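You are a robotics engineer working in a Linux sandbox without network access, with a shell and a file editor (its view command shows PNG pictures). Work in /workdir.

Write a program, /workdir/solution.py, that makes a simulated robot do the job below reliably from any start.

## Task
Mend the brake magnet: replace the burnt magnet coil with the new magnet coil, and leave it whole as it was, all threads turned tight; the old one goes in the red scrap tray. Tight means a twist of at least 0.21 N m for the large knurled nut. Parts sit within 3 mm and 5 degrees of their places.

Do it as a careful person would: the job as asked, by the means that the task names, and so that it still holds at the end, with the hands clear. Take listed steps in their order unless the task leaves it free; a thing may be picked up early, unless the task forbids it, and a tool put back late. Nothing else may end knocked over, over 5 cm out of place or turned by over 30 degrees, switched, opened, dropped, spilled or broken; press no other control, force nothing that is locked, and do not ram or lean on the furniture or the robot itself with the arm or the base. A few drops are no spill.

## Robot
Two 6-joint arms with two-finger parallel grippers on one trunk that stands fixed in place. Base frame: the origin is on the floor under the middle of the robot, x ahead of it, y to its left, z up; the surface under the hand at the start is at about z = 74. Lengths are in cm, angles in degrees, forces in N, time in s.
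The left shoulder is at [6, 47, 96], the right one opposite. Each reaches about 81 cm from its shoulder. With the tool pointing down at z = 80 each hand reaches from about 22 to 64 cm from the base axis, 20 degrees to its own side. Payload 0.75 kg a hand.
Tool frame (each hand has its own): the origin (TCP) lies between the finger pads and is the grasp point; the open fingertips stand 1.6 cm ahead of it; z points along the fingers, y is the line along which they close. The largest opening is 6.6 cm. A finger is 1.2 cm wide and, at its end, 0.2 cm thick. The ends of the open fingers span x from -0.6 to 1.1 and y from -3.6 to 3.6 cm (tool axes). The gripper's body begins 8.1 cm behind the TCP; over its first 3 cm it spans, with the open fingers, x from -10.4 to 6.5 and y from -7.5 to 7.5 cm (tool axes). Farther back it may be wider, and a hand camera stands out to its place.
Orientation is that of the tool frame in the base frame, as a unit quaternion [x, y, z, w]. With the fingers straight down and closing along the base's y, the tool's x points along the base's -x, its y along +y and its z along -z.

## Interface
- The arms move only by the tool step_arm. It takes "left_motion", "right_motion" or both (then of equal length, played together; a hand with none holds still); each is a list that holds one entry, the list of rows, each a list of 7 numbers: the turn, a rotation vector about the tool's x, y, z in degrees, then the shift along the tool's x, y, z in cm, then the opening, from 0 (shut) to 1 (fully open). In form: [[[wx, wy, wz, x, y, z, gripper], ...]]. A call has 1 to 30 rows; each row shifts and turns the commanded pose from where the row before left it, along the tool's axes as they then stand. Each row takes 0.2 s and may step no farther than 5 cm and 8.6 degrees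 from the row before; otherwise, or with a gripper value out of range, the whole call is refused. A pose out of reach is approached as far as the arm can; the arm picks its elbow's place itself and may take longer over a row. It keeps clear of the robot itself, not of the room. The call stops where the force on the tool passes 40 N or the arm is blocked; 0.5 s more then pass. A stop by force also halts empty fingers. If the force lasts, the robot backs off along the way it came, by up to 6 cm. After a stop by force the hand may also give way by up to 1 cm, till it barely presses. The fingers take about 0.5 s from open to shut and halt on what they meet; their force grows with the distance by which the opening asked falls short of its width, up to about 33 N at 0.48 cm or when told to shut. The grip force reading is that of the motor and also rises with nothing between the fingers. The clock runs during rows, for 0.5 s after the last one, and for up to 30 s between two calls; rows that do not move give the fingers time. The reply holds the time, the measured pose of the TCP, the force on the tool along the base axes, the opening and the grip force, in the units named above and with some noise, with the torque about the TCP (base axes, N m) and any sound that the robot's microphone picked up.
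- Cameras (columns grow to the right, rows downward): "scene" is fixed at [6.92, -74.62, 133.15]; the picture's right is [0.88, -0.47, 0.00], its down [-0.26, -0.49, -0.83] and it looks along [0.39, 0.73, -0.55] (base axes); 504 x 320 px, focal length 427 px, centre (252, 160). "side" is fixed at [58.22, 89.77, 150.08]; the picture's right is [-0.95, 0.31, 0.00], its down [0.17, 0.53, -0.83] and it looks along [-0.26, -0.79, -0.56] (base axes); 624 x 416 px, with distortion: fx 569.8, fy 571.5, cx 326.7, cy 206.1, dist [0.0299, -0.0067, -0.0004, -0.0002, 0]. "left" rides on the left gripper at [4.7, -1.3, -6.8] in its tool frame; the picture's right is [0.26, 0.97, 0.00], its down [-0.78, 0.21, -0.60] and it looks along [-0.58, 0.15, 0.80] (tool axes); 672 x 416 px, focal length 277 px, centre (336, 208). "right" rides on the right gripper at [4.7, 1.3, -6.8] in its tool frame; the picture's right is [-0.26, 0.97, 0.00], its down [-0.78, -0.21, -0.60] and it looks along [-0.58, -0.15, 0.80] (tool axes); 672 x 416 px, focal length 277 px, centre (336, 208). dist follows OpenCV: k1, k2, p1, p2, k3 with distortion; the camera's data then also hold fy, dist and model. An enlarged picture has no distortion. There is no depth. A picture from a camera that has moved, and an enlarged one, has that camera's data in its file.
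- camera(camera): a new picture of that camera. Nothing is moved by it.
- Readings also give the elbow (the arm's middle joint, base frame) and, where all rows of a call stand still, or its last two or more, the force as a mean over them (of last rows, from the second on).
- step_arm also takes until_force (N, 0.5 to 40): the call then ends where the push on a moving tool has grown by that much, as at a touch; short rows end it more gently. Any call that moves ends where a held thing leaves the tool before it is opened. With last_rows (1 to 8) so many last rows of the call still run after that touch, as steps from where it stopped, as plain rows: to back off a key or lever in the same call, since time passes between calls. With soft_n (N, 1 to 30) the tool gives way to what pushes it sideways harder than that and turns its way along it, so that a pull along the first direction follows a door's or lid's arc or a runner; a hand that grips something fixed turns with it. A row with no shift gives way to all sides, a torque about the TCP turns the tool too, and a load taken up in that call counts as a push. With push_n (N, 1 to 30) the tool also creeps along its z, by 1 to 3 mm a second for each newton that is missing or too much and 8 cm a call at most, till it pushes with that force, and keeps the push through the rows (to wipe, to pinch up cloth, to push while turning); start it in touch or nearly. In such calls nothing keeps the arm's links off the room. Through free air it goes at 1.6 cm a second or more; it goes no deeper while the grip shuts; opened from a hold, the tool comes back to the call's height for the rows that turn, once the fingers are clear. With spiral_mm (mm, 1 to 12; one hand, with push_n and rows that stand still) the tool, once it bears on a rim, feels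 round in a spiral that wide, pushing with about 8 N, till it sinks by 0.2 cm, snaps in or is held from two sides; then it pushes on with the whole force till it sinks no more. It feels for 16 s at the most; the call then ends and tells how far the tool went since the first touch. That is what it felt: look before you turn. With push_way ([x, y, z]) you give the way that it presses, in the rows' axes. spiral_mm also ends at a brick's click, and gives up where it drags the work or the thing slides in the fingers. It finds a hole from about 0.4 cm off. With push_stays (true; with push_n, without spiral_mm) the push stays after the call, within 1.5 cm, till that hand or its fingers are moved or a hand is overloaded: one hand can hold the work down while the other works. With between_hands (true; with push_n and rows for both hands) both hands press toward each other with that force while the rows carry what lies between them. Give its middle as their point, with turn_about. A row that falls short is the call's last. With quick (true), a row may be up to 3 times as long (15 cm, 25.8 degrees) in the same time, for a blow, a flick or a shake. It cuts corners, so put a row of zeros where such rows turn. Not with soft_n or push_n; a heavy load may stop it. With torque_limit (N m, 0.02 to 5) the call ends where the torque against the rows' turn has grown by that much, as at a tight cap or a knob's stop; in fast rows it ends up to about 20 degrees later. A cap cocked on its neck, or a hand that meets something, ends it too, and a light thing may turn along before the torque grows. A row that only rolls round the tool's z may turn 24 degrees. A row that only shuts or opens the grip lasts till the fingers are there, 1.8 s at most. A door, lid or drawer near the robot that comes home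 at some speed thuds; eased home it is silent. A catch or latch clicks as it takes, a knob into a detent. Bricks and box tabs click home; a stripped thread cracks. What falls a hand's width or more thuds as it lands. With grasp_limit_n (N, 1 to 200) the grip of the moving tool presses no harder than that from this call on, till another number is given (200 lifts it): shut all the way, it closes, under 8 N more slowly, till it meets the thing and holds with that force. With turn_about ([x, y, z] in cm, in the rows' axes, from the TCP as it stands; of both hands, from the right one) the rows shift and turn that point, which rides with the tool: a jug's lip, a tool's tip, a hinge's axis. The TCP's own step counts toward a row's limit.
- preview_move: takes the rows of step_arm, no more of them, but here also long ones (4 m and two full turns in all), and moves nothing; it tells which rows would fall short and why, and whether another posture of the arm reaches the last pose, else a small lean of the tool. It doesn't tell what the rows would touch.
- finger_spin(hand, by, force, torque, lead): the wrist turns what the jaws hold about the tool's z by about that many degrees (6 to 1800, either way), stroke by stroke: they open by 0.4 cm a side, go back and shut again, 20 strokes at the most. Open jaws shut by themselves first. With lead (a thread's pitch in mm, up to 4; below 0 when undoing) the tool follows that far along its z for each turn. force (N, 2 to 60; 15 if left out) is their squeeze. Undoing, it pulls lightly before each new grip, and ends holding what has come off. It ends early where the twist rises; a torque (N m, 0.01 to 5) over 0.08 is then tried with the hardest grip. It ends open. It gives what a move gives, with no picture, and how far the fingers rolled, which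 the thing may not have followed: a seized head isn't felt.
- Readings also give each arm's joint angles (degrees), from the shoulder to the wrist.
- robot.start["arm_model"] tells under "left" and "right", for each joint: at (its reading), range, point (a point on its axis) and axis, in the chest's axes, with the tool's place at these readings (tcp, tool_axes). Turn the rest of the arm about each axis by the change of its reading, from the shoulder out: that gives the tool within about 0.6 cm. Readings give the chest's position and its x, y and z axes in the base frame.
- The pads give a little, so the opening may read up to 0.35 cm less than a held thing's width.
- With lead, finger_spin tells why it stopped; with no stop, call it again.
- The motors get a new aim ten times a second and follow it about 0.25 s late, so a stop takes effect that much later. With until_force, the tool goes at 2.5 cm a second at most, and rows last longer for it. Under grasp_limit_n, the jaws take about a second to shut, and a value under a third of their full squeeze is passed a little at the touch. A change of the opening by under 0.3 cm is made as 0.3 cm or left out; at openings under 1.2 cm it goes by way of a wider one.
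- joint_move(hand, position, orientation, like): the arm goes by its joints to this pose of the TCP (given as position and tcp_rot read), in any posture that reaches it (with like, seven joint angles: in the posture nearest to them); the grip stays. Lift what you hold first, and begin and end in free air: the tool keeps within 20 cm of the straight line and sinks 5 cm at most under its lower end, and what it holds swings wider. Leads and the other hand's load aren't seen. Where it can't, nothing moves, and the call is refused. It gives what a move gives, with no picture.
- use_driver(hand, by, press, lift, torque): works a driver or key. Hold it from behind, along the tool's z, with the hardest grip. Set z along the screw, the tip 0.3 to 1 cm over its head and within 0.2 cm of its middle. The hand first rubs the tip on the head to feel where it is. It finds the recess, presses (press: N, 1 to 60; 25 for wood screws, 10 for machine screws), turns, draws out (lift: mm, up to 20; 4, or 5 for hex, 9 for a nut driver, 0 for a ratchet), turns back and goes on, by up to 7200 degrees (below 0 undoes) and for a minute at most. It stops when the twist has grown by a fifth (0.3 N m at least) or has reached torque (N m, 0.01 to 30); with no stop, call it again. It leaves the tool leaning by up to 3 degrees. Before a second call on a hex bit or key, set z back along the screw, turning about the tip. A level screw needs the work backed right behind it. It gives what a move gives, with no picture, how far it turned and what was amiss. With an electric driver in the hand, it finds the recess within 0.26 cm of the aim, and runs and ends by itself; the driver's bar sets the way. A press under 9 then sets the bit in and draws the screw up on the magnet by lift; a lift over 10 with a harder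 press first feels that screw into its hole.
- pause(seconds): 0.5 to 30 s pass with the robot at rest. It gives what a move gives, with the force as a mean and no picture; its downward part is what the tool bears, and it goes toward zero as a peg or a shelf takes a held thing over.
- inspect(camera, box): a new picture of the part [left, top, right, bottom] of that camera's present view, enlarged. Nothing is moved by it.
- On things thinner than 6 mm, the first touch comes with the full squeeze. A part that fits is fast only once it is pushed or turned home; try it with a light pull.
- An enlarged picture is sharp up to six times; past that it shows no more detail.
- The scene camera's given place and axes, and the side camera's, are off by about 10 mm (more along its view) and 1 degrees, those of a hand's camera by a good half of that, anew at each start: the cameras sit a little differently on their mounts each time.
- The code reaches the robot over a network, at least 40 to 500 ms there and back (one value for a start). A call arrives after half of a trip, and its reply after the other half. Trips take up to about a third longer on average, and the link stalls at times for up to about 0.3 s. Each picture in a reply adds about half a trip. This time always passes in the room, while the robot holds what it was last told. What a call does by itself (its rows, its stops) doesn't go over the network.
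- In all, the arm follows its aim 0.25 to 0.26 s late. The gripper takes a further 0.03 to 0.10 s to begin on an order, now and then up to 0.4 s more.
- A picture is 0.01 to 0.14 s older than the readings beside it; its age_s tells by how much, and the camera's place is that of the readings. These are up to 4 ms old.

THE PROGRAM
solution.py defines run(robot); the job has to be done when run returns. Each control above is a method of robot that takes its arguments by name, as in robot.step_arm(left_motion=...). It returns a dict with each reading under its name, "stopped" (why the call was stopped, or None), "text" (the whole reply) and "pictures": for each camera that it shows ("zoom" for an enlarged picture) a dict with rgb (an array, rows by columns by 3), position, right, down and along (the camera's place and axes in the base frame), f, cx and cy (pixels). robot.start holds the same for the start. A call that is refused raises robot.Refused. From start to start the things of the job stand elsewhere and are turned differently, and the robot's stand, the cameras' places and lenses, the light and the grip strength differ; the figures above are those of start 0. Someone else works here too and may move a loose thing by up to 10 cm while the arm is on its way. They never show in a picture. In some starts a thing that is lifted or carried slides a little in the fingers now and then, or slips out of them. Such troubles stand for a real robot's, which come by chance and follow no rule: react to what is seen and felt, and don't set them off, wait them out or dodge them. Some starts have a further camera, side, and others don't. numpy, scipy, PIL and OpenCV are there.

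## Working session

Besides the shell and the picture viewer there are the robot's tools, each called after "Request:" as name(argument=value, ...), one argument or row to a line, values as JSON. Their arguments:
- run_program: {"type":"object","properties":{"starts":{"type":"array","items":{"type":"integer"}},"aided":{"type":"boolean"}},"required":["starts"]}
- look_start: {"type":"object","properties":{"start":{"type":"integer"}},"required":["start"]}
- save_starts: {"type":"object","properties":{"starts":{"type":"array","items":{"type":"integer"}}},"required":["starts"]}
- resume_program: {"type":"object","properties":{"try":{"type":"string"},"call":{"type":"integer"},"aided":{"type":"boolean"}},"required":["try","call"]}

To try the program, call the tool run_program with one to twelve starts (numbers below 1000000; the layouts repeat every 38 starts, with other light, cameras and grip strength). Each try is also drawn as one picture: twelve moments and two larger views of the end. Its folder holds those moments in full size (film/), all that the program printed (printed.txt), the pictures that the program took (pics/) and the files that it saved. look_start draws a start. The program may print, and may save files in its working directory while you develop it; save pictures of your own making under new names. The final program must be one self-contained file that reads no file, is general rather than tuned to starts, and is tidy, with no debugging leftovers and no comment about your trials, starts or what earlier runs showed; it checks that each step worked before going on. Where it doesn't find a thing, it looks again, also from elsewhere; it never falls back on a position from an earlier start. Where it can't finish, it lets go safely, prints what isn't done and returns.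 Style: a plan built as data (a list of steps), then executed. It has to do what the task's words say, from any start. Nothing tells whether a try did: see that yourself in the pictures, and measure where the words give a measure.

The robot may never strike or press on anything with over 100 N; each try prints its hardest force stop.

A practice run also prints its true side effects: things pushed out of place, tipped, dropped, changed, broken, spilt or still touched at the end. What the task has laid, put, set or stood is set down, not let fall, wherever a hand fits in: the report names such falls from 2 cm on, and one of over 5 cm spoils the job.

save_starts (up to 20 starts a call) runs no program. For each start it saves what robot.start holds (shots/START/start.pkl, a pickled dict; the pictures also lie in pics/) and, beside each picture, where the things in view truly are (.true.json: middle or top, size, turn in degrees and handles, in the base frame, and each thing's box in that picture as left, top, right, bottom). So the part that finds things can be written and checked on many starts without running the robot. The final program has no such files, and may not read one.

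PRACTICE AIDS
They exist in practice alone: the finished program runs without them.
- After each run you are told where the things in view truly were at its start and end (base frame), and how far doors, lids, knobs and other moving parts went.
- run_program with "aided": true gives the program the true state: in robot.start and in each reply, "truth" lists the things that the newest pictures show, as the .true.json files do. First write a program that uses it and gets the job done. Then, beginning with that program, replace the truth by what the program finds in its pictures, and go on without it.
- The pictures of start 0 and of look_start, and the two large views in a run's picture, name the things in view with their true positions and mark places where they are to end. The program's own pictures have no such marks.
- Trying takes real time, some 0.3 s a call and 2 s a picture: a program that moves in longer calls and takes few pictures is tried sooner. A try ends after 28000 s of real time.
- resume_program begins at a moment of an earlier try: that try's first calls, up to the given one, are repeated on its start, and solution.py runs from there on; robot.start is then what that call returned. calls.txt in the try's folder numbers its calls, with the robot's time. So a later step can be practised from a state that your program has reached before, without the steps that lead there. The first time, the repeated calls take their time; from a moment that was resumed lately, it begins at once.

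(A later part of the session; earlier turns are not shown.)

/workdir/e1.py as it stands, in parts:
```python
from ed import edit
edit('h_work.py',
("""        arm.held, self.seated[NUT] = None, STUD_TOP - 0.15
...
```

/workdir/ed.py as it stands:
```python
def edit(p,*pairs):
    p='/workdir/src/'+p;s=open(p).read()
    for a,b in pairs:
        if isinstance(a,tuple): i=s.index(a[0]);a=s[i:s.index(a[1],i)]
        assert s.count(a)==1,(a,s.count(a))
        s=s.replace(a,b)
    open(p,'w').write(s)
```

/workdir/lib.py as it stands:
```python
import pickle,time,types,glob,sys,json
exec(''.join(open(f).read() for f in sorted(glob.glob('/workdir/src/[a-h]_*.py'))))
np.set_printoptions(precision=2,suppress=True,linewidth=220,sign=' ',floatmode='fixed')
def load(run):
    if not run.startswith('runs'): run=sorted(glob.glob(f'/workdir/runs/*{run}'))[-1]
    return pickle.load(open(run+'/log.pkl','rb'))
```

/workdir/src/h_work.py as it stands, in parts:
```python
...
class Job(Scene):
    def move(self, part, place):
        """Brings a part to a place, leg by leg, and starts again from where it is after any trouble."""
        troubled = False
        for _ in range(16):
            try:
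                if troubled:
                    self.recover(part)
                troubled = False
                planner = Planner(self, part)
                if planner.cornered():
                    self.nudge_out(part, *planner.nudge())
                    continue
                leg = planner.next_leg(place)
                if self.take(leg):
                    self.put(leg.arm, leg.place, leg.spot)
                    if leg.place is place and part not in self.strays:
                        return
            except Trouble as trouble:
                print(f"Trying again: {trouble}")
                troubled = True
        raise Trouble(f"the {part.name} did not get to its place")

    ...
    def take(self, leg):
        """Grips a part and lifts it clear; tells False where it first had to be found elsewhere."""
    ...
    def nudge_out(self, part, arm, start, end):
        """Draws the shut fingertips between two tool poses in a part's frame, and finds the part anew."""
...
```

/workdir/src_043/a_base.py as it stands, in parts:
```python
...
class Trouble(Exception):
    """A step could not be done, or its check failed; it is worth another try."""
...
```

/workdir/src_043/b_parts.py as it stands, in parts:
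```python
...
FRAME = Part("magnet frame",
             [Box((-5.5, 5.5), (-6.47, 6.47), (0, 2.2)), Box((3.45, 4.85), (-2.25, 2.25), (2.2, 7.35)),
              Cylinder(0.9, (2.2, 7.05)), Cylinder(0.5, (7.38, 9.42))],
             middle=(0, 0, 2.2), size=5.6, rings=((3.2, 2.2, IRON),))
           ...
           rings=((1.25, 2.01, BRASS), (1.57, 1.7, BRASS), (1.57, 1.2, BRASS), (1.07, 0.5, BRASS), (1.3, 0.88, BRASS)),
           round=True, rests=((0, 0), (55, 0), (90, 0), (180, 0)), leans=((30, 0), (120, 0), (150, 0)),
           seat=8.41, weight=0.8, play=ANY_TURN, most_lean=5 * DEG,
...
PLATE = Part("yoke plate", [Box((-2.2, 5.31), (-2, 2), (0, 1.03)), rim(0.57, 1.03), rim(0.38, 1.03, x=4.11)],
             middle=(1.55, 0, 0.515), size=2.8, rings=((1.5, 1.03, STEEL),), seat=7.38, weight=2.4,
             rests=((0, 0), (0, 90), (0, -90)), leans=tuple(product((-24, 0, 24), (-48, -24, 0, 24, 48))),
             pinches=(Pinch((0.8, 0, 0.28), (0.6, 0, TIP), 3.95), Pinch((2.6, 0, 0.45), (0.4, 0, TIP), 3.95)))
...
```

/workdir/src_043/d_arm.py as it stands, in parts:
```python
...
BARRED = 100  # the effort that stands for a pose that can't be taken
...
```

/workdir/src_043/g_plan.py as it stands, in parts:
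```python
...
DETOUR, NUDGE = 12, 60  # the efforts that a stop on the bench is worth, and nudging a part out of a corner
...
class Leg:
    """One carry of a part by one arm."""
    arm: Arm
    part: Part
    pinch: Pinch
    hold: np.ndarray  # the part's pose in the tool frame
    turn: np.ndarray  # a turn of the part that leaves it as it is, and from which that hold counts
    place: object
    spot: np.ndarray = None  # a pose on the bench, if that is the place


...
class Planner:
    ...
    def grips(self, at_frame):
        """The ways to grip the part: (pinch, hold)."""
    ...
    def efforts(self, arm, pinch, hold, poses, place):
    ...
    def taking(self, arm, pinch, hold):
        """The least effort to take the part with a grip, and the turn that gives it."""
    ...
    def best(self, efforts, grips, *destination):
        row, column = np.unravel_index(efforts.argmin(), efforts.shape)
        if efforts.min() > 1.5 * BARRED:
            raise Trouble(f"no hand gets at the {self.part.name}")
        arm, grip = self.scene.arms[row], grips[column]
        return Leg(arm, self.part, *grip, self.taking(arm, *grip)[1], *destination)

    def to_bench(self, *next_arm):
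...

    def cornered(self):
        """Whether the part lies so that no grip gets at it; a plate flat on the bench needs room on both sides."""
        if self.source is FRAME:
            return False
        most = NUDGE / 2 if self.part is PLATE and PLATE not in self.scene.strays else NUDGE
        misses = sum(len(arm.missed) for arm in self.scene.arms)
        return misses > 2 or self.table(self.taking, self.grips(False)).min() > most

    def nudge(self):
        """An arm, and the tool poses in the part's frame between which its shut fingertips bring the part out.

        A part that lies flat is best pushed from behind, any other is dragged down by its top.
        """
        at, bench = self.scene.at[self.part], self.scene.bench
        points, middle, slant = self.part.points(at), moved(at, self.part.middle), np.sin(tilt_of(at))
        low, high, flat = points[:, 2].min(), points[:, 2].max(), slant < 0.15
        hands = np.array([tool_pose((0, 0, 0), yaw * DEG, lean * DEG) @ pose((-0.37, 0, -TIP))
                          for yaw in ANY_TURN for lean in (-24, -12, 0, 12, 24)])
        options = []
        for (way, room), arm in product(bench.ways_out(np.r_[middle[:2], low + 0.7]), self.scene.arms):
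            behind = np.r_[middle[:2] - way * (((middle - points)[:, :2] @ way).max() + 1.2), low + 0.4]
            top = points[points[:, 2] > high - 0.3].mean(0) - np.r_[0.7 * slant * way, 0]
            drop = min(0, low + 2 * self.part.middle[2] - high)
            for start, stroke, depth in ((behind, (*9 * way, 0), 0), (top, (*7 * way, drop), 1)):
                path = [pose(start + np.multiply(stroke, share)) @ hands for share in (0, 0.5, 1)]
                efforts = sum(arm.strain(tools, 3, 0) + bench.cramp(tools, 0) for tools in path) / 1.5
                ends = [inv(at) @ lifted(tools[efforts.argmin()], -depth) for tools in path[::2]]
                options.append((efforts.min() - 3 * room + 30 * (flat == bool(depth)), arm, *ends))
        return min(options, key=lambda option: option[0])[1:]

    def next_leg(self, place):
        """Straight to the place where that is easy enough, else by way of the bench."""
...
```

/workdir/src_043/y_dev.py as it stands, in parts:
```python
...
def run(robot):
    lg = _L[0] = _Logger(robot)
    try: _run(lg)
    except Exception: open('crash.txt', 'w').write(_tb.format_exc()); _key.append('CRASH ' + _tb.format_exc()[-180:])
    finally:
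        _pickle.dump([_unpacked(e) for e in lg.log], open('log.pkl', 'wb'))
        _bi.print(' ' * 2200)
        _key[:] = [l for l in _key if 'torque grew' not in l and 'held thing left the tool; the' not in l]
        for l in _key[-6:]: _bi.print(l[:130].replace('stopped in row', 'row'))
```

```bash
cd /workdir && grep -v "^ *$" runs/045_start194/printed.txt | cut -c1-200 | sed -n '7,60p'
```

```text
16@47 spot scrap tray l True m0.89/0.89/663 [ 48.9  37.2  75.5] y-178.0 t0 T[49.5, 37.0, 75.5] -90.0 0
16@47 spot new coil r True m0.71/0.71/260 [ 48.69 -20.01  76.51] y0.0 t0 T[49.2, -19.9, 76.5] 93.0 0
Done: look over the bench
16@47 next_leg ===== knurled nut > bench left pinch 0 lean -0 turn -75 efforts 0.0 0.1 tilt 0 [ 35.   22.5]
18@60 confirm magnet frame l True m0.79/0.79/607 [ 51.39  14.53  74.  ] y37.0 t0 T[51.8, 14.8, 78.7] -54.0 0
20@61 confirm magnet frame l True m0.78/0.78/545 [ 51.42  14.53  74.  ] y37.1 t0 T[51.8, 14.8, 78.7] -54.0 0
25@69 settle 0.15 miss [-0.07  0.06 -0.33]
48@133 comes_off False z 85.46
52@144 comes_off True z 86.16
   [54 step_arm t=147.6] stopped in row 4 (left hand): the held thing left the tool; the commanded pose is now the  []
Trying again: stopped in row 4 (left hand): the held thing left the tool
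58@155 confirm magnet frame l True m0.77/0.77/624 [ 51.16  14.58  74.  ] y37.1 t0 T[51.8, 14.8, 78.7] -54.0 0
61@159 spot knurled nut l True m0.84/0.84/150 [ 52.97  10.91  77.14] y-176.3 t179 STRAY True T[53.8, 11.3, 77.2] -144.0 180
61@159 next_leg ===== knurled nut > bench left pinch 2 lean 120 turn -30 efforts 99.8 46.1 tilt 102 [ 35.   22.5]
63@169 confirm knurled nut l True m0.85/0.85/126 [ 53.13  11.26  76.74] y-176.3 t179 STRAY True T[53.8, 11.3, 77.2] -144.0 180
65@171 confirm knurled nut l True m0.52/0.52/123 [ 53.33  11.35  76.69] y-176.3 t179 STRAY True T[53.8, 11.3, 77.2] -144.0 180
71@178 settle 0.25 miss [-1.02 -1.46  0.03]
77@184 settle 0.1 miss [-0.27 -1.36  1.16]
Trying again: the fingers do not get round the knurled nut
   [80 step_arm t=188.7] stopped in row 4 (left hand): the force on the tool passed its limit at 40 N (the readings []
Trying again: stopped in row 4 (left hand): the force on the tool passed its limit at 40 N (the readings are from after the stop)
   [83 step_arm t=192.6] stopped in row 2 (left hand): the force on the tool passed its limit at 40 N (the readings []
Trying again: stopped in row 2 (left hand): the force on the tool passed its limit at 40 N (the readings are from after the stop)
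87@199 confirm magnet frame l True m0.72/0.72/557 [ 51.22  14.55  74.  ] y35.9 t0 T[51.7, 14.9, 78.7] -55.0 0
90@203 spot knurled nut l True m0.74/0.74/143 [ 53.51  10.61  76.98] y148.2 t177 STRAY True T[53.7, 11.3, 77.2] -145.0 180
90@203 next_leg ===== knurled nut > bench right pinch 2 lean 120 turn -120 efforts 52.4 88.9 tilt 78 [ 35.   22.5]
93@221 confirm knurled nut r True m0.79/0.79/161 [ 53.37  11.23  77.07] y148.1 t179 STRAY True T[53.7, 11.3, 77.2] -145.0 180
   [94 step_arm t=222.8]  ['right hand out of reach, approached as far as the arm can: row 4 (row 4: joint 2 at its end (1 is at the shoulder); short by 0.9 cm and 2.0 degrees)']
95@223 confirm knurled nut r True m0.51/0.51/136 [ 53.31  10.97  77.13] y148.1 t179 STRAY True T[53.7, 11.3, 77.2] -145.0 180
   [96 step_arm t=224.1]  ['right hand out of reach, approached as far as the arm can: row 1 (row 1: joint 2 at its end (1 is at the shoulder); short by 0.6 cm and 2.0 degrees)']
   [97 step_arm t=224.9]  ['right hand out of reach, approached as far as the arm can: row 1 (row 1: joint 2 at its end (1 is at the shoulder); short by 0.4 cm and 1.0 degrees)']
   [98 step_arm t=225.7]  ['right hand out of reach, approached as far as the arm can: row 1 (row 1: joint 2 at its end (1 is at the shoulder); short by 0.4 cm and 1.0 degrees)']
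   [99 step_arm t=226.6]  ['right hand out of reach, approached as far as the arm can: row 1 (row 1: joint 2 at its end (1 is at the shoulder); short by 0.4 cm and 1.0 degrees)']
   [100 step_arm t=227.4]  ['right hand out of reach, approached as far as the arm can: row 1 (row 1: joint 2 at its end (1 is at the shoulder); short by 0.5 cm and 1.0 degrees)']
   [101 step_arm t=228.2]  ['right hand out of reach, approached as far as the arm can: row 1 (row 1: joint 2 at its end (1 is at the shoulder); short by 0.5 cm and 1.0 degrees)']
101@228 settle 0.25 miss [-0.84 -0.68 -0.72]
   [102 step_arm t=229.0]  ['right hand out of reach, approached as far as the arm can: row 1 (row 1: joint 2 at its end (1 is at the shoulder); short by 1.8 cm and 0.0 degrees)']
   [103 step_arm t=229.9]  ['right hand out of reach, approached as far as the arm can: row 1 (row 1: joint 2 at its end (1 is at the shoulder); short by 1.6 cm and 1.0 degrees)']
   [104 step_arm t=230.7]  ['right hand out of reach, approached as far as the arm can: row 1 (row 1: joint 2 at its end (1 is at the shoulder); short by 1.6 cm and 1.0 degrees)']
   [105 step_arm t=231.5]  ['right hand out of reach, approached as far as the arm can: row 1 (row 1: joint 2 at its end (1 is at the shoulder); short by 1.5 cm and 1.0 degrees)']
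   [106 step_arm t=232.3]  ['right hand out of reach, approached as far as the arm can: row 1 (row 1: joint 2 at its end (1 is at the shoulder); short by 1.0 cm and 0.0 degrees)']
   [107 step_arm t=233.2]  ['right hand out of reach, approached as far as the arm can: row 1 (row 1: joint 2 at its end (1 is at the shoulder); short by 0.8 cm and 0.0 degrees)']
107@233 settle 0.1 miss [-0.91 -1.04  0.93]
Trying again: the fingers do not get round the knurled nut
111@239 confirm magnet frame r True m0.69/0.69/310 [ 51.21  14.89  74.  ] y33.6 t0 T[51.7, 14.9, 78.7] -55.0 0
114@241 spot knurled nut r False m0.69/0.69/156 at [ 54.89  12.93  75.3 ] T[53.7, 11.3, 77.2] -145.0 180
115@241 spot knurled nut r False m0.00/0.00/0 at [ 51.21  14.89  83.71] T[53.7, 11.3, 77.2] -145.0 180
118@253 spot knurled nut r False m0.00/0.00/0 at [ 72.5  42.   75.3] T[53.7, 11.3, 77.2] -145.0 180
119@253 spot knurled nut r False m0.00/0.00/0 at [ 51.21  14.89  83.71] T[53.7, 11.3, 77.2] -145.0 180
120@253 spot knurled nut r False m0.81/0.69/61 at [ 53.45  12.4   75.3 ] T[53.7, 11.3, 77.2] -145.0 180
121@253 spot knurled nut r False m0.00/0.00/0 at [ 75.61  38.17  75.3 ] T[53.7, 11.3, 77.2] -145.0 180
124@269 spot knurled nut r True m0.77/0.77/114 [ 53.35  11.22  76.6 ] y94.5 t177 STRAY True T[53.7, 11.3, 77.2] -145.0 180
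124@269 !! next_leg no hand gets at the knurled nut
Trying again: no hand gets at the knurled nut
```

View /workdir/runs/045_start194/film.png

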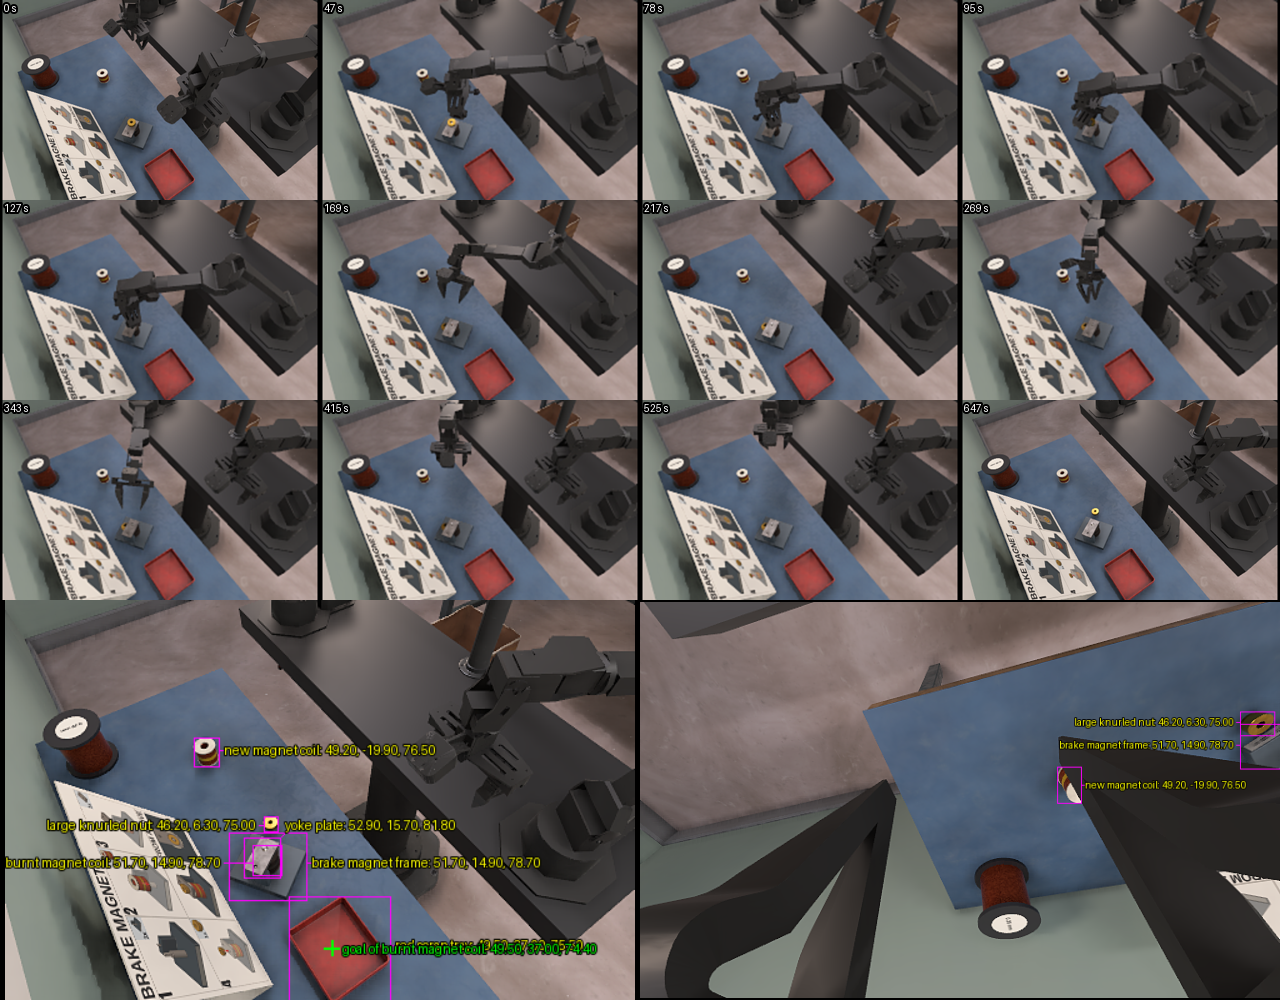

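```bash
cd /workdir && grep -v "^ *$" runs/045_start194/printed.txt | grep -v "False m" | cut -c1-170 | sed -n '52,100p' | grep -v "confirm magnet" | tail -32; cat exp/drop.py; cat sp.py | head -40
```

```text
Trying again: no hand gets at the knurled nut
150@346 spot knurled nut r True m0.77/0.77/130 [ 53.52  11.91  76.73] y-176.0 t176 STRAY True T[53.7, 11.3, 77.2] -145.0 180
150@346 !! next_leg no hand gets at the knurled nut
Trying again: no hand gets at the knurled nut
155@364 spot knurled nut r True m0.74/0.74/166 [ 53.37  11.63  77.07] y-67.3 t178 STRAY True T[53.7, 11.3, 77.2] -145.0 180
155@364 !! next_leg no hand gets at the knurled nut
Trying again: no hand gets at the knurled nut
160@384 spot knurled nut r True m0.72/0.72/144 [ 53.61  11.71  76.98] y-126.9 t176 STRAY True T[53.7, 11.3, 77.2] -145.0 180
160@384 !! next_leg no hand gets at the knurled nut
Trying again: no hand gets at the knurled nut
165@403 spot knurled nut r True m0.79/0.79/138 [ 53.84  11.86  76.73] y151.6 t176 STRAY True T[53.7, 11.3, 77.2] -145.0 180
165@403 !! next_leg no hand gets at the knurled nut
Trying again: no hand gets at the knurled nut
179@460 spot knurled nut r True m0.81/0.81/163 [ 53.7   11.67  77.  ] y179.0 t178 STRAY True T[53.7, 11.3, 77.2] -145.0 180
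179@460 !! next_leg no hand gets at the knurled nut
Trying again: no hand gets at the knurled nut
195@514 spot knurled nut r True m0.82/0.82/137 [ 53.95  11.65  76.73] y172.9 t177 STRAY True T[53.7, 11.3, 77.2] -145.0 180
195@514 !! next_leg no hand gets at the knurled nut
Trying again: no hand gets at the knurled nut
220@607 spot knurled nut r True m0.81/0.81/108 [ 55.22  12.41  75.8 ] y-172.1 t175 STRAY True T[53.7, 11.3, 77.2] -145.0 180
220@607 nudge WIPE knurled nut left from [ 55.2   12.36  76.05] to [ 49.14   8.86  76.05] z axis [ 0.29  0.29 -0.91]
223@623 confirm knurled nut l True m0.81/0.81/147 [ 53.58  11.46  76.79] y-172.0 t177 STRAY True T[53.7, 11.3, 77.2] -145.0 180
225@625 confirm knurled nut l True m0.62/0.62/141 [ 53.6   11.44  76.81] y-172.0 t178 STRAY True T[53.7, 11.3, 77.2] -145.0 180
229@630 settle 0.15 miss [ 0.17  0.2  -0.72]
234@638 spot knurled nut l True m0.90/0.90/94 [ 45.82   6.21  75.27] y-0.3 t0 T[46.2, 6.3, 75.0] 58.0 0
Stopped: the knurled nut did not get to its place. Not done: take off the nut; take off the yoke plate; put the burnt coil in the scrap tray; fit the new coil; refit the 
Trying again: no hand gets at the knurled nut
Trying again: no hand gets at the knurled nut
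Trying again: no hand gets at the knurled nut
Trying again: no hand gets at the knurled nut
Trying again: no hand gets at the knurled nut
Stopped: the knurled nut did not get to its place. Not done: take off the nut; take off the yoke plate; put the burnt coil in the 
DROP = [None]
_take = Job.take
def _take2(self, leg):
    r = _take(self, leg)
    if r and DROP[0] is not None:
        target, arm = DROP[0], leg.arm
        if tilt_of(arm.tool @ arm.hold) > 50 * DEG: return r
        DROP[0] = None
        yaw = arm.bearing(target) + RNG.uniform(-80, 80) * DEG
        tool = tool_pose((*target, TRAVEL_Z), yaw)
        tool = pose((*(target - moved(tool @ arm.hold, leg.part.middle)[:2]), 0)) @ tool
        arm.travel(tool); arm.set_opening(6.6); arm.set_opening(0); arm.play([STILL] * 5)
        raise Trouble(f'DROPPED {leg.part.name} at {target}')
    return r
Job.take = _take2
class Again(BaseException): pass
def run(robot):
    global RNG
    RNG = np.random.default_rng(int(abs(robot.start['left_position'][0]) * 1000))
    job = Job(robot); job.survey(); res = []
    def target(tray):
        if tray: return moved(job.at[TRAY], (*RNG.uniform(4.5, 8) * heading(RNG.uniform(0, 6.3)), 0))[:2]
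        return job.at[FRAME][:2, 3] + RNG.uniform(2.5, 8.5) * heading(RNG.uniform(0, 6.3))
    try:
        for part, place, drops in TESTS:
            for kind in drops:
                t0 = len(_L[0].log)
                DROP[0] = target(kind == 't' and part not in job.seated)
                res.append(part.name[0] + '?')
                job.move(part, place if part is not BURNT_COIL else BENCH)
                res[-1] = f'{part.name[0]}{len(_L[0].log) - t0}'
                DROP[0] = None
            if not drops or place is TRAY: job.move(part, place)
    except (Trouble, Missing, robot.Refused) as e: res.append(str(e))
    print('RESULT', *res)
"""sp.py RUN [i ...]: runs the present spot on recorded states; overlays -> v/a.png"""
from lib import *
from rp import draw,mont
NAMES={'magnet frame': 'brake magnet frame', 'scrap tray': 'red scrap tray', 'knurled nut': 'large knurled nut', 'yoke plate': 'yoke plate', 'new coil': 'new magnet coil', 'burnt coil': 'burnt magnet coil'}
P={p.name:p for p in (FRAME,TRAY,NUT,PLATE,NEW_COIL,BURNT_COIL)}
def scene_of(run):
    start,spots=pickle.load(open(f'/tmp/spots_{run}.pkl','rb'))
    Arm.find_mount=lambda s,p:np.eye(4)
    return Job(types.SimpleNamespace(start=start)),spots
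def restore(j,s):
    a=next(a for a in j.arms if a.name==s['arm']);vars(a).update(s['state']);j.active=a
    j.at={P[k]:v for k,v in s['at'].items()};j.seated={P[k]:v for k,v in s['seated'].items()};j.strays={}
    j.bench=Bench.__new__(Bench);j.bench.open=s['open'];j.bench.clutter=(2+2.7*ndimage.distance_transform_edt(~s['open'],CELL))*(~s['open'])*(GRID[...,0]>30)
    a.robot=types.SimpleNamespace(camera=lambda **k:{'pictures':{a.name:list(s['pic'].values())[0]}})
    return a.look(),P[s['thing']]
if __name__=='__main__':
    j,spots=scene_of(sys.argv[1]);want=list(map(int,sys.argv[2:]));ims=[];last=[None]
    _se=View.search
    def se(v,*a): last[0]=_se(v,*a);return last[0]
    View.search=se
    for s in spots:
        if want and s['i'] not in want: continue
        v,th=restore(j,s);t0=time.time();r=j.spot(v,th,s['point'],True);f=last[0];t=s['truth'].get(NAMES[th.name],{})
        txt=f"{s['i']} {r} "+(f'{f.match:.2f}/{f.merit:.2f}/{f.points} t{tilt_of(f.pose)/DEG:.0f}' if f else '')
        print(txt,moved(f.pose,th.middle) if f else '',f'y{yaw_of(f.pose)/DEG:.0f} loose {f.loose}' if f else '','T',t.get('centre'),t.get('yaw'),t.get('tilt'),'%.1fs'%(time.time()-t0),getattr(f,'inside',''),flush=True)
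        if r or want: ims.append(draw(globals(),v.picture,inv(v.camera())@f.pose,f.bodies,f.others,1,txt) if f else v.picture.rgb)
    if ims: mont(ims[:20],4 if len(ims)>9 else 3,'v/a.png',.6 if len(ims)>9 else .8)
```

```bash
cd /workdir && grep -h "spot knurled nut" runs/0{3[3-9],4[0-5]}_*/printed.txt | grep -oE "T\[[^]]*\] [-0-9.]+ [0-9]+" | awk '{gsub(/[\]\[T,]/,""); print $3, $5}' | sort | uniq -c | sort -k3n | awk '{printf "z%s t%s:%s  ", $2,$3,$1}'; echo
python3 - <<'E'
from ed import edit
edit('g_plan.py',
('''    place: object
    spot: np.ndarray = None  # a pose on the bench, if that is the place
''','''    effort: float
    place: object
    spot: np.ndarray = None  # a pose on the bench, if that is the place
'''),
('''        if efforts.min() > 1.5 * BARRED:
            raise Trouble(f"no hand gets at the {self.part.name}")
        arm, grip = self.scene.arms[row], grips[column]
        return Leg(arm, self.part, *grip, self.taking(arm, *grip)[1], *destination)
''','''        if self.source is FRAME and efforts.min() > 1.5 * BARRED:
            raise Trouble(f"no hand gets at the {self.part.name}")
        arm, grip = self.scene.arms[row], grips[column]
        return Leg(arm, self.part, *grip, self.taking(arm, *grip)[1], efforts.min(), *destination)
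'''),
(('''    def cornered(self):''','''    def nudge(self):'''),
'''    def cornered(self, leg):
        """Whether the part lies too badly for its best leg; a plate flat on the bench needs room on both sides."""
        if self.source is FRAME:
            return False
        most = NUDGE / 2 if self.part is PLATE and PLATE not in self.scene.strays else NUDGE
        misses = sum(len(arm.missed) for arm in self.scene.arms)
        return misses > 2 or self.taking(leg.arm, leg.pinch, leg.hold)[0] > most or leg.effort > 1.5 * BARRED

'''))
edit('h_work.py',
('''                if planner.cornered():
                    self.nudge_out(part, *planner.nudge())
                    continue
                leg = planner.next_leg(place)
                if self.take(leg):
''','''                leg = planner.next_leg(place)
                if planner.cornered(leg):
                    self.nudge_out(part, *planner.nudge())
                elif self.take(leg):
'''))
E
grep -h "next_leg ==" runs/0{3[3-9],4[0-5]}_*/printed.txt | sed -E 's/.*===== //' | awk '{for(i=1;i<=NF;i++) if($i=="efforts"){t=$(i+1);p=$(i+2)}; if (t>28 || t+p>90) print $1, t, p}' | sort -k1,1 -k2n | awk '{printf "%s %s+%s; ", $1,$2,$3}'; ls exp | tail -5; grep -l RESUME exp/* | tail -1 | xargs tail -2
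```

```text
z77.2 t0:2  z75.0 t0:16  z75.4 t54:8  z75.4 t56:1  z75.4 t59:1  z75.4 t61:8  z75.4 t62:1  z1.5 t90:32  z75.5 t90:70  z75.0 t180:2  z77.2 t180:47  
burnt 28.5+3.6; burnt 28.9+3.6; burnt 29.8+3.6; knurled 30.5+50.7; knurled 30.7+50.6; knurled 52.4+88.9; knurled 99.8+46.1; knurled 128.7+4.0; new 2.5+146.5; new 29.6+8.0; yoke 29.2+1.5; yoke 35.0+2.0; yoke 36.8+9.8; yoke 37.1+0.1; yoke 38.3+0.1; yoke 38.6+0.1; yoke 39.1+2.1; yoke 40.4+7.3; yoke 40.5+2.1; yoke 45.1+9.7; yoke 45.9+13.0; yoke 47.2+2.6; yoke 51.0+1.4; yoke 55.6+5.8; yoke 55.8+2.0; yoke 56.8+2.6; yoke 72.2+2.0; yoke 73.6+2.4; yoke 90.4+5.0; yoke 92.7+4.5; yoke 93.2+5.4; yoke 96.1+3.0; yoke 99.2+2.0; x28.py
x32.py
x35.py
x37.py
x38.py
    self.release(arm)
PLAN[-1]=("undo",_undo)
```

```bash
cd /workdir && grep -H "efforts 2.5 146.5" -A8 runs/0{3[3-9],4[0-5]}_*/printed.txt | cut -c1-210; python3 - <<'E'
from ed import edit
edit('b_parts.py',('''rests=((0, 0), (55, 0), (90, 0), (180, 0)), leans''','''rests=((0, 0), (54, 0), (61, 0), (90, 0), (180, 0)), leans'''))
E
echo "RESUME = ('045_start194', 58)" > exp/x46.py; ./build.sh exp/x46.py; sed -n '57,59p' runs/045_start194/calls.txt
```

```text
runs/038_start57/printed.txt:375@882 next_leg ===== new coil > bench left pinch 1 lean -63 turn 90 efforts 2.5 146.5 tilt 90 [ 45.  47.]
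runs/038_start57/printed.txt-377@893 confirm new coil l True m0.84/0.84/179 [ 36.74  36.65  77.01] y77.6 t90 STRAY True T[35.8, 36.6, 77.0] 76.0 90
runs/038_start57/printed.txt-379@895 confirm new coil l True m0.68/0.68/189 [ 36.74  36.64  76.92] y74.4 t90 STRAY True T[35.8, 36.6, 77.0] 76.0 90
runs/038_start57/printed.txt-384@907 check_hold [ 0.23  2.52  2.04] lean 34.1 rel [-10.29  36.15   6.16] tilt 90.4 yaw 69.9 T[44.5, 46.6, 80.2] -90.0 90
runs/038_start57/printed.txt-   [385 step_arm t=909.8] stopped in row 3 (left hand): the force on the tool passed its limit at 42 N (the readings []
runs/038_start57/printed.txt-385@910 !! settle stopped in row 3 (left hand): the force on the tool passed its limit at 42 N (the readings are from after the stop)
runs/038_start57/printed.txt-Trying again: stopped in row 3 (left hand): the force on the tool passed its limit at 42 N (the readings are from after the stop)
runs/038_start57/printed.txt-387@913 check_hold [ 0.23  2.49  2.09] lean -22.3 rel [-11.51  38.49   7.04] tilt 91.7 yaw 53.7 T[44.7, 49.2, 81.0] -88.0 92
runs/038_start57/printed.txt-   [388 step_arm t=915.9] stopped in row 3 (left hand): the force on the tool passed its limit at 42 N (the readings []
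57 155.1 s step_arm
58 155.2 s camera
59 159.2 s step_arm
```

Request:
resume_program(
  try="045_start194",
  call=58,
  aided=true,
)

```text
start 194: the program ran to its end; ended at 725 s after 270 calls; force stops 0; side effects: none; picture: runs/046_start194/film.png
truly, at the start (base frame, cm): brake magnet frame middle [51.8, 14.8, 78.7], turned -54.0 degrees; new magnet coil middle [49.2, -19.9, 76.5], turned 93.0 degrees; yoke plate middle [53.0, 15.7, 81.8], turned -54.0 degrees; large knurled nut middle [51.8, 14.8, 83.4], turned -54.0 degrees; burnt magnet coil middle [51.8, 14.8, 78.7], turned -54.0 degrees; scrap top [49.5, 37.0, 74.4], turned -90.0 degrees; red scrap tray middle [49.5, 37.0, 75.5], turned -90.0 degrees
truly, at the end (base frame, cm): brake magnet frame middle [51.8, 14.8, 78.7], turned -54.0 degrees; new magnet coil middle [51.8, 14.7, 78.7], turned 152.0 degrees; yoke plate middle [53.0, 15.6, 81.8], turned -54.0 degrees; large knurled nut middle [51.8, 14.8, 83.4], turned 60.0 degrees; burnt magnet coil middle [50.1, 36.9, 76.9], turned -82.0 degrees; scrap top [49.5, 37.0, 74.4], turned -90.0 degrees; red scrap tray middle [49.5, 37.0, 75.5], turned -90.0 degrees
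 60.0 0
Done: screw the nut on tight
Done: take the hands clear
                                                                                                                                                                                                                                                                                                                                                                                                                                                                                                                                                                                                                                                                                                                                                                                                                                                                                                                                                                                                                                                                                                                                                                                                                                                                                                                                                                                                                                                                                                                                                                                                                                                                                                                                                                                                                                                                                                                                                                                                                                                                                                                                                                                                                                                                                        
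Trying again: row 10 (left hand): the held thing left the tool
Trying again: the new coil is not where it was
324@718 twist_borne 0.44 seated 8.45 w 2.98 twists [ 0.01  0.01  0.17  0.2   0.06  0.01  0.22  0.18  0.41  0.32  0.5   0.44]
```

```bash
cd /workdir && tail -1 exp/x38.py; tail -1 exp/x37.py; sed -i "s/_bi.print(' ' \* 2200)/_bi.print('.' * 2400)/" src/y_dev.py; (cat exp/drop.py; echo "TESTS = [(NUT, BENCH, 'fft'), (PLATE, BENCH, 'f'), (BURNT_COIL, TRAY, 'ft'), (NEW_COIL, FRAME, 'f')]") > exp/x47.py; ./build.sh exp/x47.py
```

```text
TESTS = [(NUT,BENCH,'f'),(PLATE,BENCH,'ff'),(BURNT_COIL,TRAY,'ft'),(NEW_COIL,BENCH,'ft')]
TESTS = [(NUT, BENCH, 'f'), (PLATE, BENCH, 'ffftff')]
```

Request:
run_program(
  starts=[200,201,202,206,209,212,225,232],
  aided=true,
)

```text
start 200: the program ran to its end; ended at 1157 s after 467 calls; force stops 0; side effects: bm nut was dropped, not set down; bm yoke was dropped, not set down; picture: runs/047_start200/film.png
truly, at the start (base frame, cm): brake magnet frame middle [33.6, -9.2, 78.7], turned -65.0 degrees; new magnet coil middle [39.9, -21.7, 76.5], turned 86.0 degrees; yoke plate middle [35.0, -8.6, 81.8], turned -65.0 degrees; large knurled nut middle [33.6, -9.2, 83.4], turned -65.0 degrees; burnt magnet coil middle [33.6, -9.2, 78.7], turned -65.0 degrees; scrap top [34.5, 22.0, 74.4], turned -90.0 degrees; red scrap tray middle [34.5, 22.0, 75.5], turned -90.0 degrees; leaflet middle [56.2, -9.6, 87.3], turned -85.0 degrees; tied wire hank middle [57.6, 39.0, 74.6], turned -110.0 degrees
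truly, at the end (base frame, cm): brake magnet frame middle [33.6, -9.2, 78.7], turned -65.0 degrees; new magnet coil middle [33.6, -9.2, 78.7], turned 105.0 degrees; yoke plate middle [33.5, -34.6, 74.5], turned 165.0 degrees; large knurled nut middle [50.7, 22.1, 75.0], turned -72.0 degrees; burnt magnet coil middle [34.5, 21.9, 76.9], turned -17.0 degrees; scrap top [34.6, 22.1, 74.4], turned -90.0 degrees; leaflet middle [56.2, -9.6, 87.3], turned -85.0 degrees; red scrap tray middle [34.6, 22.1, 75.5], turned -90.0 degrees; tied wire hank middle [57.6, 39.0, 74.6], turned -110.0 degrees
.......................................................................................................................................................................................................................................................................................................................................................................................................................................................................................................................................................................................................................................................................................................................................................................................................................................................................................................................................................................................................................................................................................................................................................................................................................................................................................................................................................................................................................................................................................................................................................................................................................................................................................................................................................................................................................................................................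........................................................................................................................................................................................................................................................................................................................................................................................................................
Trying again: DROPPED burnt coil at [37.13 -6.81]
   [315 step_arm t=820.2]  ['heard: thud']
Trying again: DROPPED burnt coil at [ 39.17  24.19]
Trying again: DROPPED new coil at [30.34 -7.85]
Trying again: row 10 (right hand): the held thing left the tool
RESULT k77 k58 k56 y40 b58 b55 n88

start 201: the program ran to its end; ended at 439 s after 133 calls; force stops 0; side effects: bm nut on the floor; picture: runs/047_start201/film.png
truly, at the start (base frame, cm): brake magnet frame middle [46.3, 4.2, 78.7], turned -39.0 degrees; new magnet coil middle [52.3, -13.1, 76.5], turned -135.0 degrees; yoke plate middle [47.3, 5.4, 81.8], turned -39.0 degrees; large knurled nut middle [46.3, 4.2, 83.4], turned -39.0 degrees; burnt magnet coil middle [46.3, 4.2, 78.7], turned -39.0 degrees; scrap top [49.5, 27.0, 74.4], turned -90.0 degrees; red scrap tray middle [49.5, 27.0, 75.5], turned -90.0 degrees; leaflet middle [71.7, -4.7, 87.3], turned -92.0 degrees
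truly, at the end (base frame, cm): brake magnet frame middle [46.3, 4.2, 78.7], turned -39.0 degrees; new magnet coil middle [52.3, -13.1, 76.5], turned -135.0 degrees; yoke plate middle [47.2, 5.4, 81.8], turned -39.0 degrees; large knurled nut middle [68.9, -18.3, 1.5], turned 35.0 degrees; burnt magnet coil middle [46.3, 4.2, 78.7], turned -39.0 degrees; scrap top [49.5, 27.0, 74.4], turned -90.0 degrees; red scrap tray middle [49.5, 27.0, 75.5], turned -90.0 degrees
....................................................................................................................................................................................................................................................................................................................................................................................................................................................................................................................................................................................................................................................................................................................................................................................................................................................................................................................................................................................................................................................................................................................................................................................................................................................................................................................................................................................................................................................................................................................................................................................................................................................................................................................................................................................................................................................................................................................................................................................................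..........................................................................................................................................................................................................................................................................................................................................................................................................................................
   [60 step_arm t=173.2]  ['heard: thud, thud']
Trying again: DROPPED knurled nut at [ 44.44   5.62]
RESULT k? the knurled nut is nowhere to be seen

start 202: the program ran to its end; ended at 491 s after 170 calls; force stops 0; side effects: bm nut on the floor; picture: runs/047_start202/film.png
truly, at the start (base frame, cm): brake magnet frame middle [32.4, 14.4, 78.7], turned -67.0 degrees; new magnet coil middle [44.8, -15.7, 76.5], turned -159.0 degrees; yoke plate middle [33.8, 15.0, 81.8], turned -67.0 degrees; large knurled nut middle [32.4, 14.4, 83.4], turned -67.0 degrees; burnt magnet coil middle [32.4, 14.4, 78.7], turned -67.0 degrees; scrap top [39.5, 37.0, 74.4], turned -90.0 degrees; red scrap tray middle [39.5, 37.0, 75.5], turned -90.0 degrees; leaflet middle [60.6, 16.8, 87.3], turned -85.0 degrees
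truly, at the end (base frame, cm): brake magnet frame middle [32.4, 14.4, 78.7], turned -67.0 degrees; new magnet coil middle [44.8, -15.7, 76.5], turned -159.0 degrees; yoke plate middle [33.8, 15.0, 81.8], turned -67.0 degrees; large knurled nut middle [70.0, -13.2, 1.4], turned -158.0 degrees; burnt magnet coil middle [32.4, 14.4, 78.7], turned -67.0 degrees; scrap top [39.5, 37.0, 74.4], turned -90.0 degrees; red scrap tray middle [39.5, 37.0, 75.5], turned -90.0 degrees; magnet wire reel middle [63.5, -36.0, 79.8], turned 0.0 degrees; leaflet middle [60.6, 16.8, 87.3], turned -85.0 degrees
.....................................................................................................................................................................................................................................................................................................................................................................................................................................................................................................................................................................................................................................................................................................................................................................................................................................................................................................................................................................................................................................................................................................................................................................................................................................................................................................................................................................................................................................................................................................................................................................................................................................................................................................................................................................................................................................................................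......................................................................................................................................................................................................................................................................................................................................................................................................................
   [51 step_arm t=160.3]  ['heard: thud']
Trying again: DROPPED knurled nut at [ 33.15  20.58]
   [87 step_arm t=241.6]  ['heard: thud']
   [88 step_arm t=243.2]  ['heard: thud, thud, thud']
Trying again: DROPPED knurled nut at [ 26.46  14.96]
RESULT k59 k? the knurled nut is nowhere to be seen

start 206: the program ran to its end; ended at 848 s after 354 calls; force stops 0; side effects: none; picture: runs/047_start206/film.png
truly, at the start (base frame, cm): brake magnet frame middle [35.7, -14.4, 78.7], turned -118.0 degrees; new magnet coil middle [41.9, -39.3, 76.5], turned -3.0 degrees; yoke plate middle [37.1, -15.1, 81.8], turned -118.0 degrees; large knurled nut middle [35.7, -14.4, 83.4], turned -118.0 degrees; burnt magnet coil middle [35.7, -14.4, 78.7], turned -118.0 degrees; scrap top [34.5, 17.0, 74.4], turned -90.0 degrees; red scrap tray middle [34.5, 17.0, 75.5], turned -90.0 degrees; leaflet middle [55.3, -10.3, 87.3], turned -91.0 degrees; tied wire hank middle [57.6, 34.0, 74.6], turned -110.0 degrees
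truly, at the end (base frame, cm): brake magnet frame middle [35.7, -14.4, 78.7], turned -118.0 degrees; new magnet coil middle [41.9, -39.3, 76.5], turned -3.0 degrees; yoke plate middle [37.0, -15.1, 81.8], turned -119.0 degrees; large knurled nut middle [32.3, -32.1, 75.5], turned 120.0 degrees; burnt magnet coil middle [35.7, -14.4, 78.7], turned -118.0 degrees; scrap top [34.5, 17.0, 74.4], turned -90.0 degrees; leaflet middle [55.3, -10.3, 87.3], turned -91.0 degrees; red scrap tray middle [34.5, 17.0, 75.5], turned -90.0 degrees; magnet wire reel middle [58.5, -56.0, 79.8], turned 0.0 degrees; tied wire hank middle [57.6, 34.0, 74.6], turned -110.0 degrees
...............................................................................................................................................................................................................................................................................................................................................................................................................................................................................................................................................................................................................................................................................................................................................................................................................................................................................................................................................................................................................................................................................................................................................................................................................................................................................................................................................................................................................................................................................................................................................................................................................................................................................................................................................................................................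.................................................................................................................................................................................................................................................................................................................................................................................................................................................................................................................................................................................
Trying again: DROPPED knurled nut at [ 39.71 -10.8 ]
Trying again: DROPPED knurled nut at [ 33.98 -16.66]
Trying again: the knurled nut is not where it was
RESULT k60 k? the knurled nut did not get to its place

start 209: the program ran to its end; ended at 1096 s after 414 calls; force stops 3, the hardest at 57 N; side effects: bm yoke was dropped, not set down; bm coil was dropped, not set down; bm nut was dropped, not set down; picture: runs/047_start209/film.png
truly, at the start (base frame, cm): brake magnet frame middle [36.1, 10.8, 78.7], turned -123.0 degrees; new magnet coil middle [28.7, -15.7, 76.5], turned 68.0 degrees; yoke plate middle [37.4, 10.0, 81.8], turned -123.0 degrees; large knurled nut middle [36.1, 10.8, 83.4], turned -123.0 degrees; burnt magnet coil middle [36.1, 10.8, 78.7], turned -123.0 degrees; scrap top [34.5, 32.0, 74.4], turned -90.0 degrees; leaflet middle [57.6, 8.4, 87.3], turned -91.0 degrees; red scrap tray middle [34.5, 32.0, 75.5], turned -90.0 degrees
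truly, at the end (base frame, cm): brake magnet frame middle [36.1, 10.8, 78.7], turned -123.0 degrees; new magnet coil middle [36.1, 10.8, 78.7], turned 130.0 degrees; yoke plate middle [44.0, 45.5, 74.5], turned 165.0 degrees; large knurled nut middle [36.8, 50.5, 75.0], turned -81.0 degrees; burnt magnet coil middle [34.5, 32.0, 76.9], turned -67.0 degrees; scrap top [34.6, 32.0, 74.4], turned -90.0 degrees; leaflet middle [57.6, 8.4, 87.3], turned -91.0 degrees; red scrap tray middle [34.6, 32.0, 75.5], turned -90.0 degrees; magnet wire reel middle [58.5, -41.0, 79.8], turned 0.0 degrees
........................................................................................................................................................................................................................................................................................................................................................................................................................................................................................................................................................................................................................................................................................................................................................................................................................................................................................................................................................................................................................................................................................................................................................................................................................................................................................................................................................................................................................................................................................................................................................................................................................................................................................................................................................................................................................................................................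...................................................................................................................................................................................................................................................................................................
   [278 step_arm t=764.5]  ['heard: thud']
Trying again: DROPPED burnt coil at [ 33.55  39.2 ]
   [291 step_arm t=797.9] row 3 (left hand): the force on the tool passed its limit at 57 N (the readings []
Trying again: row 3 (left hand): the force on the tool passed its limit at 57 N (the readings are from after the stop)
Trying again: DROPPED new coil at [ 37.15   4.85]
RESULT k58 k36 k86 y36 b37 b46 n80

start 212: the program ran to its end; ended at 1163 s after 480 calls; force stops 3, the hardest at 52 N; side effects: bm burnt is still touched; bm nut was dropped, not set down; bm yoke was dropped, not set down; bm burnt was dropped, not set down; picture: runs/047_start212/film.png
truly, at the start (base frame, cm): brake magnet frame middle [39.4, 8.2, 78.7], turned -97.0 degrees; new magnet coil middle [43.2, -6.1, 76.5], turned -53.0 degrees; yoke plate middle [40.9, 8.0, 81.8], turned -97.0 degrees; large knurled nut middle [39.4, 8.2, 83.4], turned -97.0 degrees; burnt magnet coil middle [39.4, 8.2, 78.7], turned -97.0 degrees; scrap top [39.5, 37.0, 74.4], turned -90.0 degrees; red scrap tray middle [39.5, 37.0, 75.5], turned -90.0 degrees; leaflet middle [60.3, 21.4, 87.3], turned -94.0 degrees; tied wire hank middle [62.6, 54.0, 74.6], turned -110.0 degrees
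truly, at the end (base frame, cm): brake magnet frame middle [39.4, 8.2, 78.7], turned -97.0 degrees; new magnet coil middle [40.9, -7.1, 76.5], turned -32.0 degrees; yoke plate middle [41.9, 21.9, 74.5], turned -167.0 degrees; large knurled nut middle [31.3, 21.5, 75.0], turned 166.0 degrees; burnt magnet coil middle [20.1, 31.1, 76.4], turned 169.0 degrees; scrap top [39.8, 36.9, 74.4], turned -90.0 degrees; red scrap tray middle [39.8, 36.9, 75.5], turned -90.0 degrees; magnet wire reel middle [63.5, -36.0, 79.8], turned 0.0 degrees; leaflet middle [61.6, 21.6, 87.3], turned -92.0 degrees
........................................................................................................................................................................................................................................................................................................................................................................................................................................................................................................................................................................................................................................................................................................................................................................................................................................................................................................................................................................................................................................................................................................................................................................................................................................................................................................................................................................................................................................................................................................................................................................................................................................................................................................................................................................................................................................................................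................................................................................................................................................................................................................................................................
Trying again: DROPPED burnt coil at [ 44.26   7.26]
   [370 step_arm t=893.2]  ['heard: thud']
Trying again: DROPPED burnt coil at [ 34.13  43.26]
   [397 step_arm t=942.0] row 4 (left hand): the force on the tool passed its limit at 52 N (the readings []
Trying again: row 4 (left hand): the force on the tool passed its limit at 52 N (the readings are from after the stop)
RESULT k65 k111 k79 y43 b47 b? the burnt coil is nowhere to be seen

start 225: the program ran to its end; ended at 780 s after 322 calls; force stops 0; side effects: bm burnt on the floor; bm burnt was dropped, not set down; bm yoke was dropped, not set down; bm nut was dropped, not set down; picture: runs/047_start225/film.png
truly, at the start (base frame, cm): brake magnet frame middle [47.1, -4.1, 78.7], turned -128.0 degrees; new magnet coil middle [53.6, -32.0, 76.5], turned -70.0 degrees; yoke plate middle [48.3, -5.1, 81.8], turned -128.0 degrees; large knurled nut middle [47.1, -4.1, 83.4], turned -128.0 degrees; burnt magnet coil middle [47.1, -4.1, 78.7], turned -128.0 degrees; scrap top [49.5, 17.0, 74.4], turned -90.0 degrees; red scrap tray middle [49.5, 17.0, 75.5], turned -90.0 degrees; leaflet middle [70.3, -20.3, 87.3], turned -94.0 degrees
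truly, at the end (base frame, cm): brake magnet frame middle [47.1, -4.1, 78.7], turned -128.0 degrees; new magnet coil middle [53.6, -32.0, 76.5], turned -70.0 degrees; yoke plate middle [58.2, 40.1, 74.5], turned 120.0 degrees; large knurled nut middle [47.1, 36.2, 75.0], turned -49.0 degrees; burnt magnet coil middle [46.3, 56.0, 2.6], turned -95.0 degrees; scrap top [49.5, 17.0, 74.4], turned -90.0 degrees; red scrap tray middle [49.5, 17.0, 75.5], turned -90.0 degrees
.................................................................................................................................................................................................................................................................................................................................................................................................................................................................................................................................................................................................................................................................................................................................................................................................................................................................................................................................................................................................................................................................................................................................................................................................................................................................................................................................................................................................................................................................................................................................................................................................................................................................................................................................................................................................................................................................................................................................................................................................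....................................................................................................................................................................................................................................................................................
   [141 step_arm t=335.8]  ['heard: thud']
Trying again: DROPPED knurled nut at [ 45.18  20.39]
Trying again: DROPPED yoke plate at [40.1  -0.42]
   [236 step_arm t=567.1]  ['heard: thud']
Trying again: DROPPED burnt coil at [47.64 -6.93]
RESULT k61 k55 k37 y54 b? the burnt coil is nowhere to be seen

start 232: the program ran to its end; ended at 1203 s after 499 calls; force stops 1, the hardest at 40 N; side effects: bm nut was dropped, not set down; bm yoke was dropped, not set down; bm coil was dropped, not set down; bm burnt was dropped, not set down; picture: runs/047_start232/film.png
truly, at the start (base frame, cm): brake magnet frame middle [51.8, 14.8, 78.7], turned -54.0 degrees; new magnet coil middle [49.2, -19.8, 76.5], turned 93.0 degrees; yoke plate middle [53.0, 15.7, 81.8], turned -54.0 degrees; large knurled nut middle [51.8, 14.8, 83.4], turned -54.0 degrees; burnt magnet coil middle [51.8, 14.8, 78.7], turned -54.0 degrees; scrap top [49.5, 37.0, 74.4], turned -90.0 degrees; red scrap tray middle [49.5, 37.0, 75.5], turned -90.0 degrees; leaflet middle [72.3, 14.6, 87.3], turned -90.0 degrees
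truly, at the end (base frame, cm): brake magnet frame middle [51.8, 14.8, 78.7], turned -54.0 degrees; new magnet coil middle [51.8, 14.8, 78.7], turned -7.0 degrees; yoke plate middle [35.9, 22.2, 74.5], turned -135.0 degrees; large knurled nut middle [37.6, 52.7, 75.0], turned 5.0 degrees; burnt magnet coil middle [50.7, 36.3, 76.9], turned -68.0 degrees; scrap top [50.2, 36.5, 74.4], turned -88.0 degrees; leaflet middle [72.3, 14.6, 87.3], turned -90.0 degrees; red scrap tray middle [50.2, 36.5, 75.5], turned -88.0 degrees
...........................................................................................................................................................................................................................................................................................................................................................................................................................................................................................................................................................................................................................................................................................................................................................................................................................................................................................................................................................................................................................................................................................................................................................................................................................................................................................................................................................................................................................................................................................................................................................................................................................................................................................................................................................................................................................................................................................................................................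........................................................................................................................................................................................................................................................................................................................................................
Trying again: row 22 (left hand): the held thing left the tool
   [360 step_arm t=885.5]  ['heard: thud']
Trying again: DROPPED burnt coil at [ 51.64  43.87]
   [416 step_arm t=1008.7]  ['heard: thud']
Trying again: DROPPED new coil at [ 52.18   7.02]
RESULT k121 k71 k51 y38 b54 b32 n99
```

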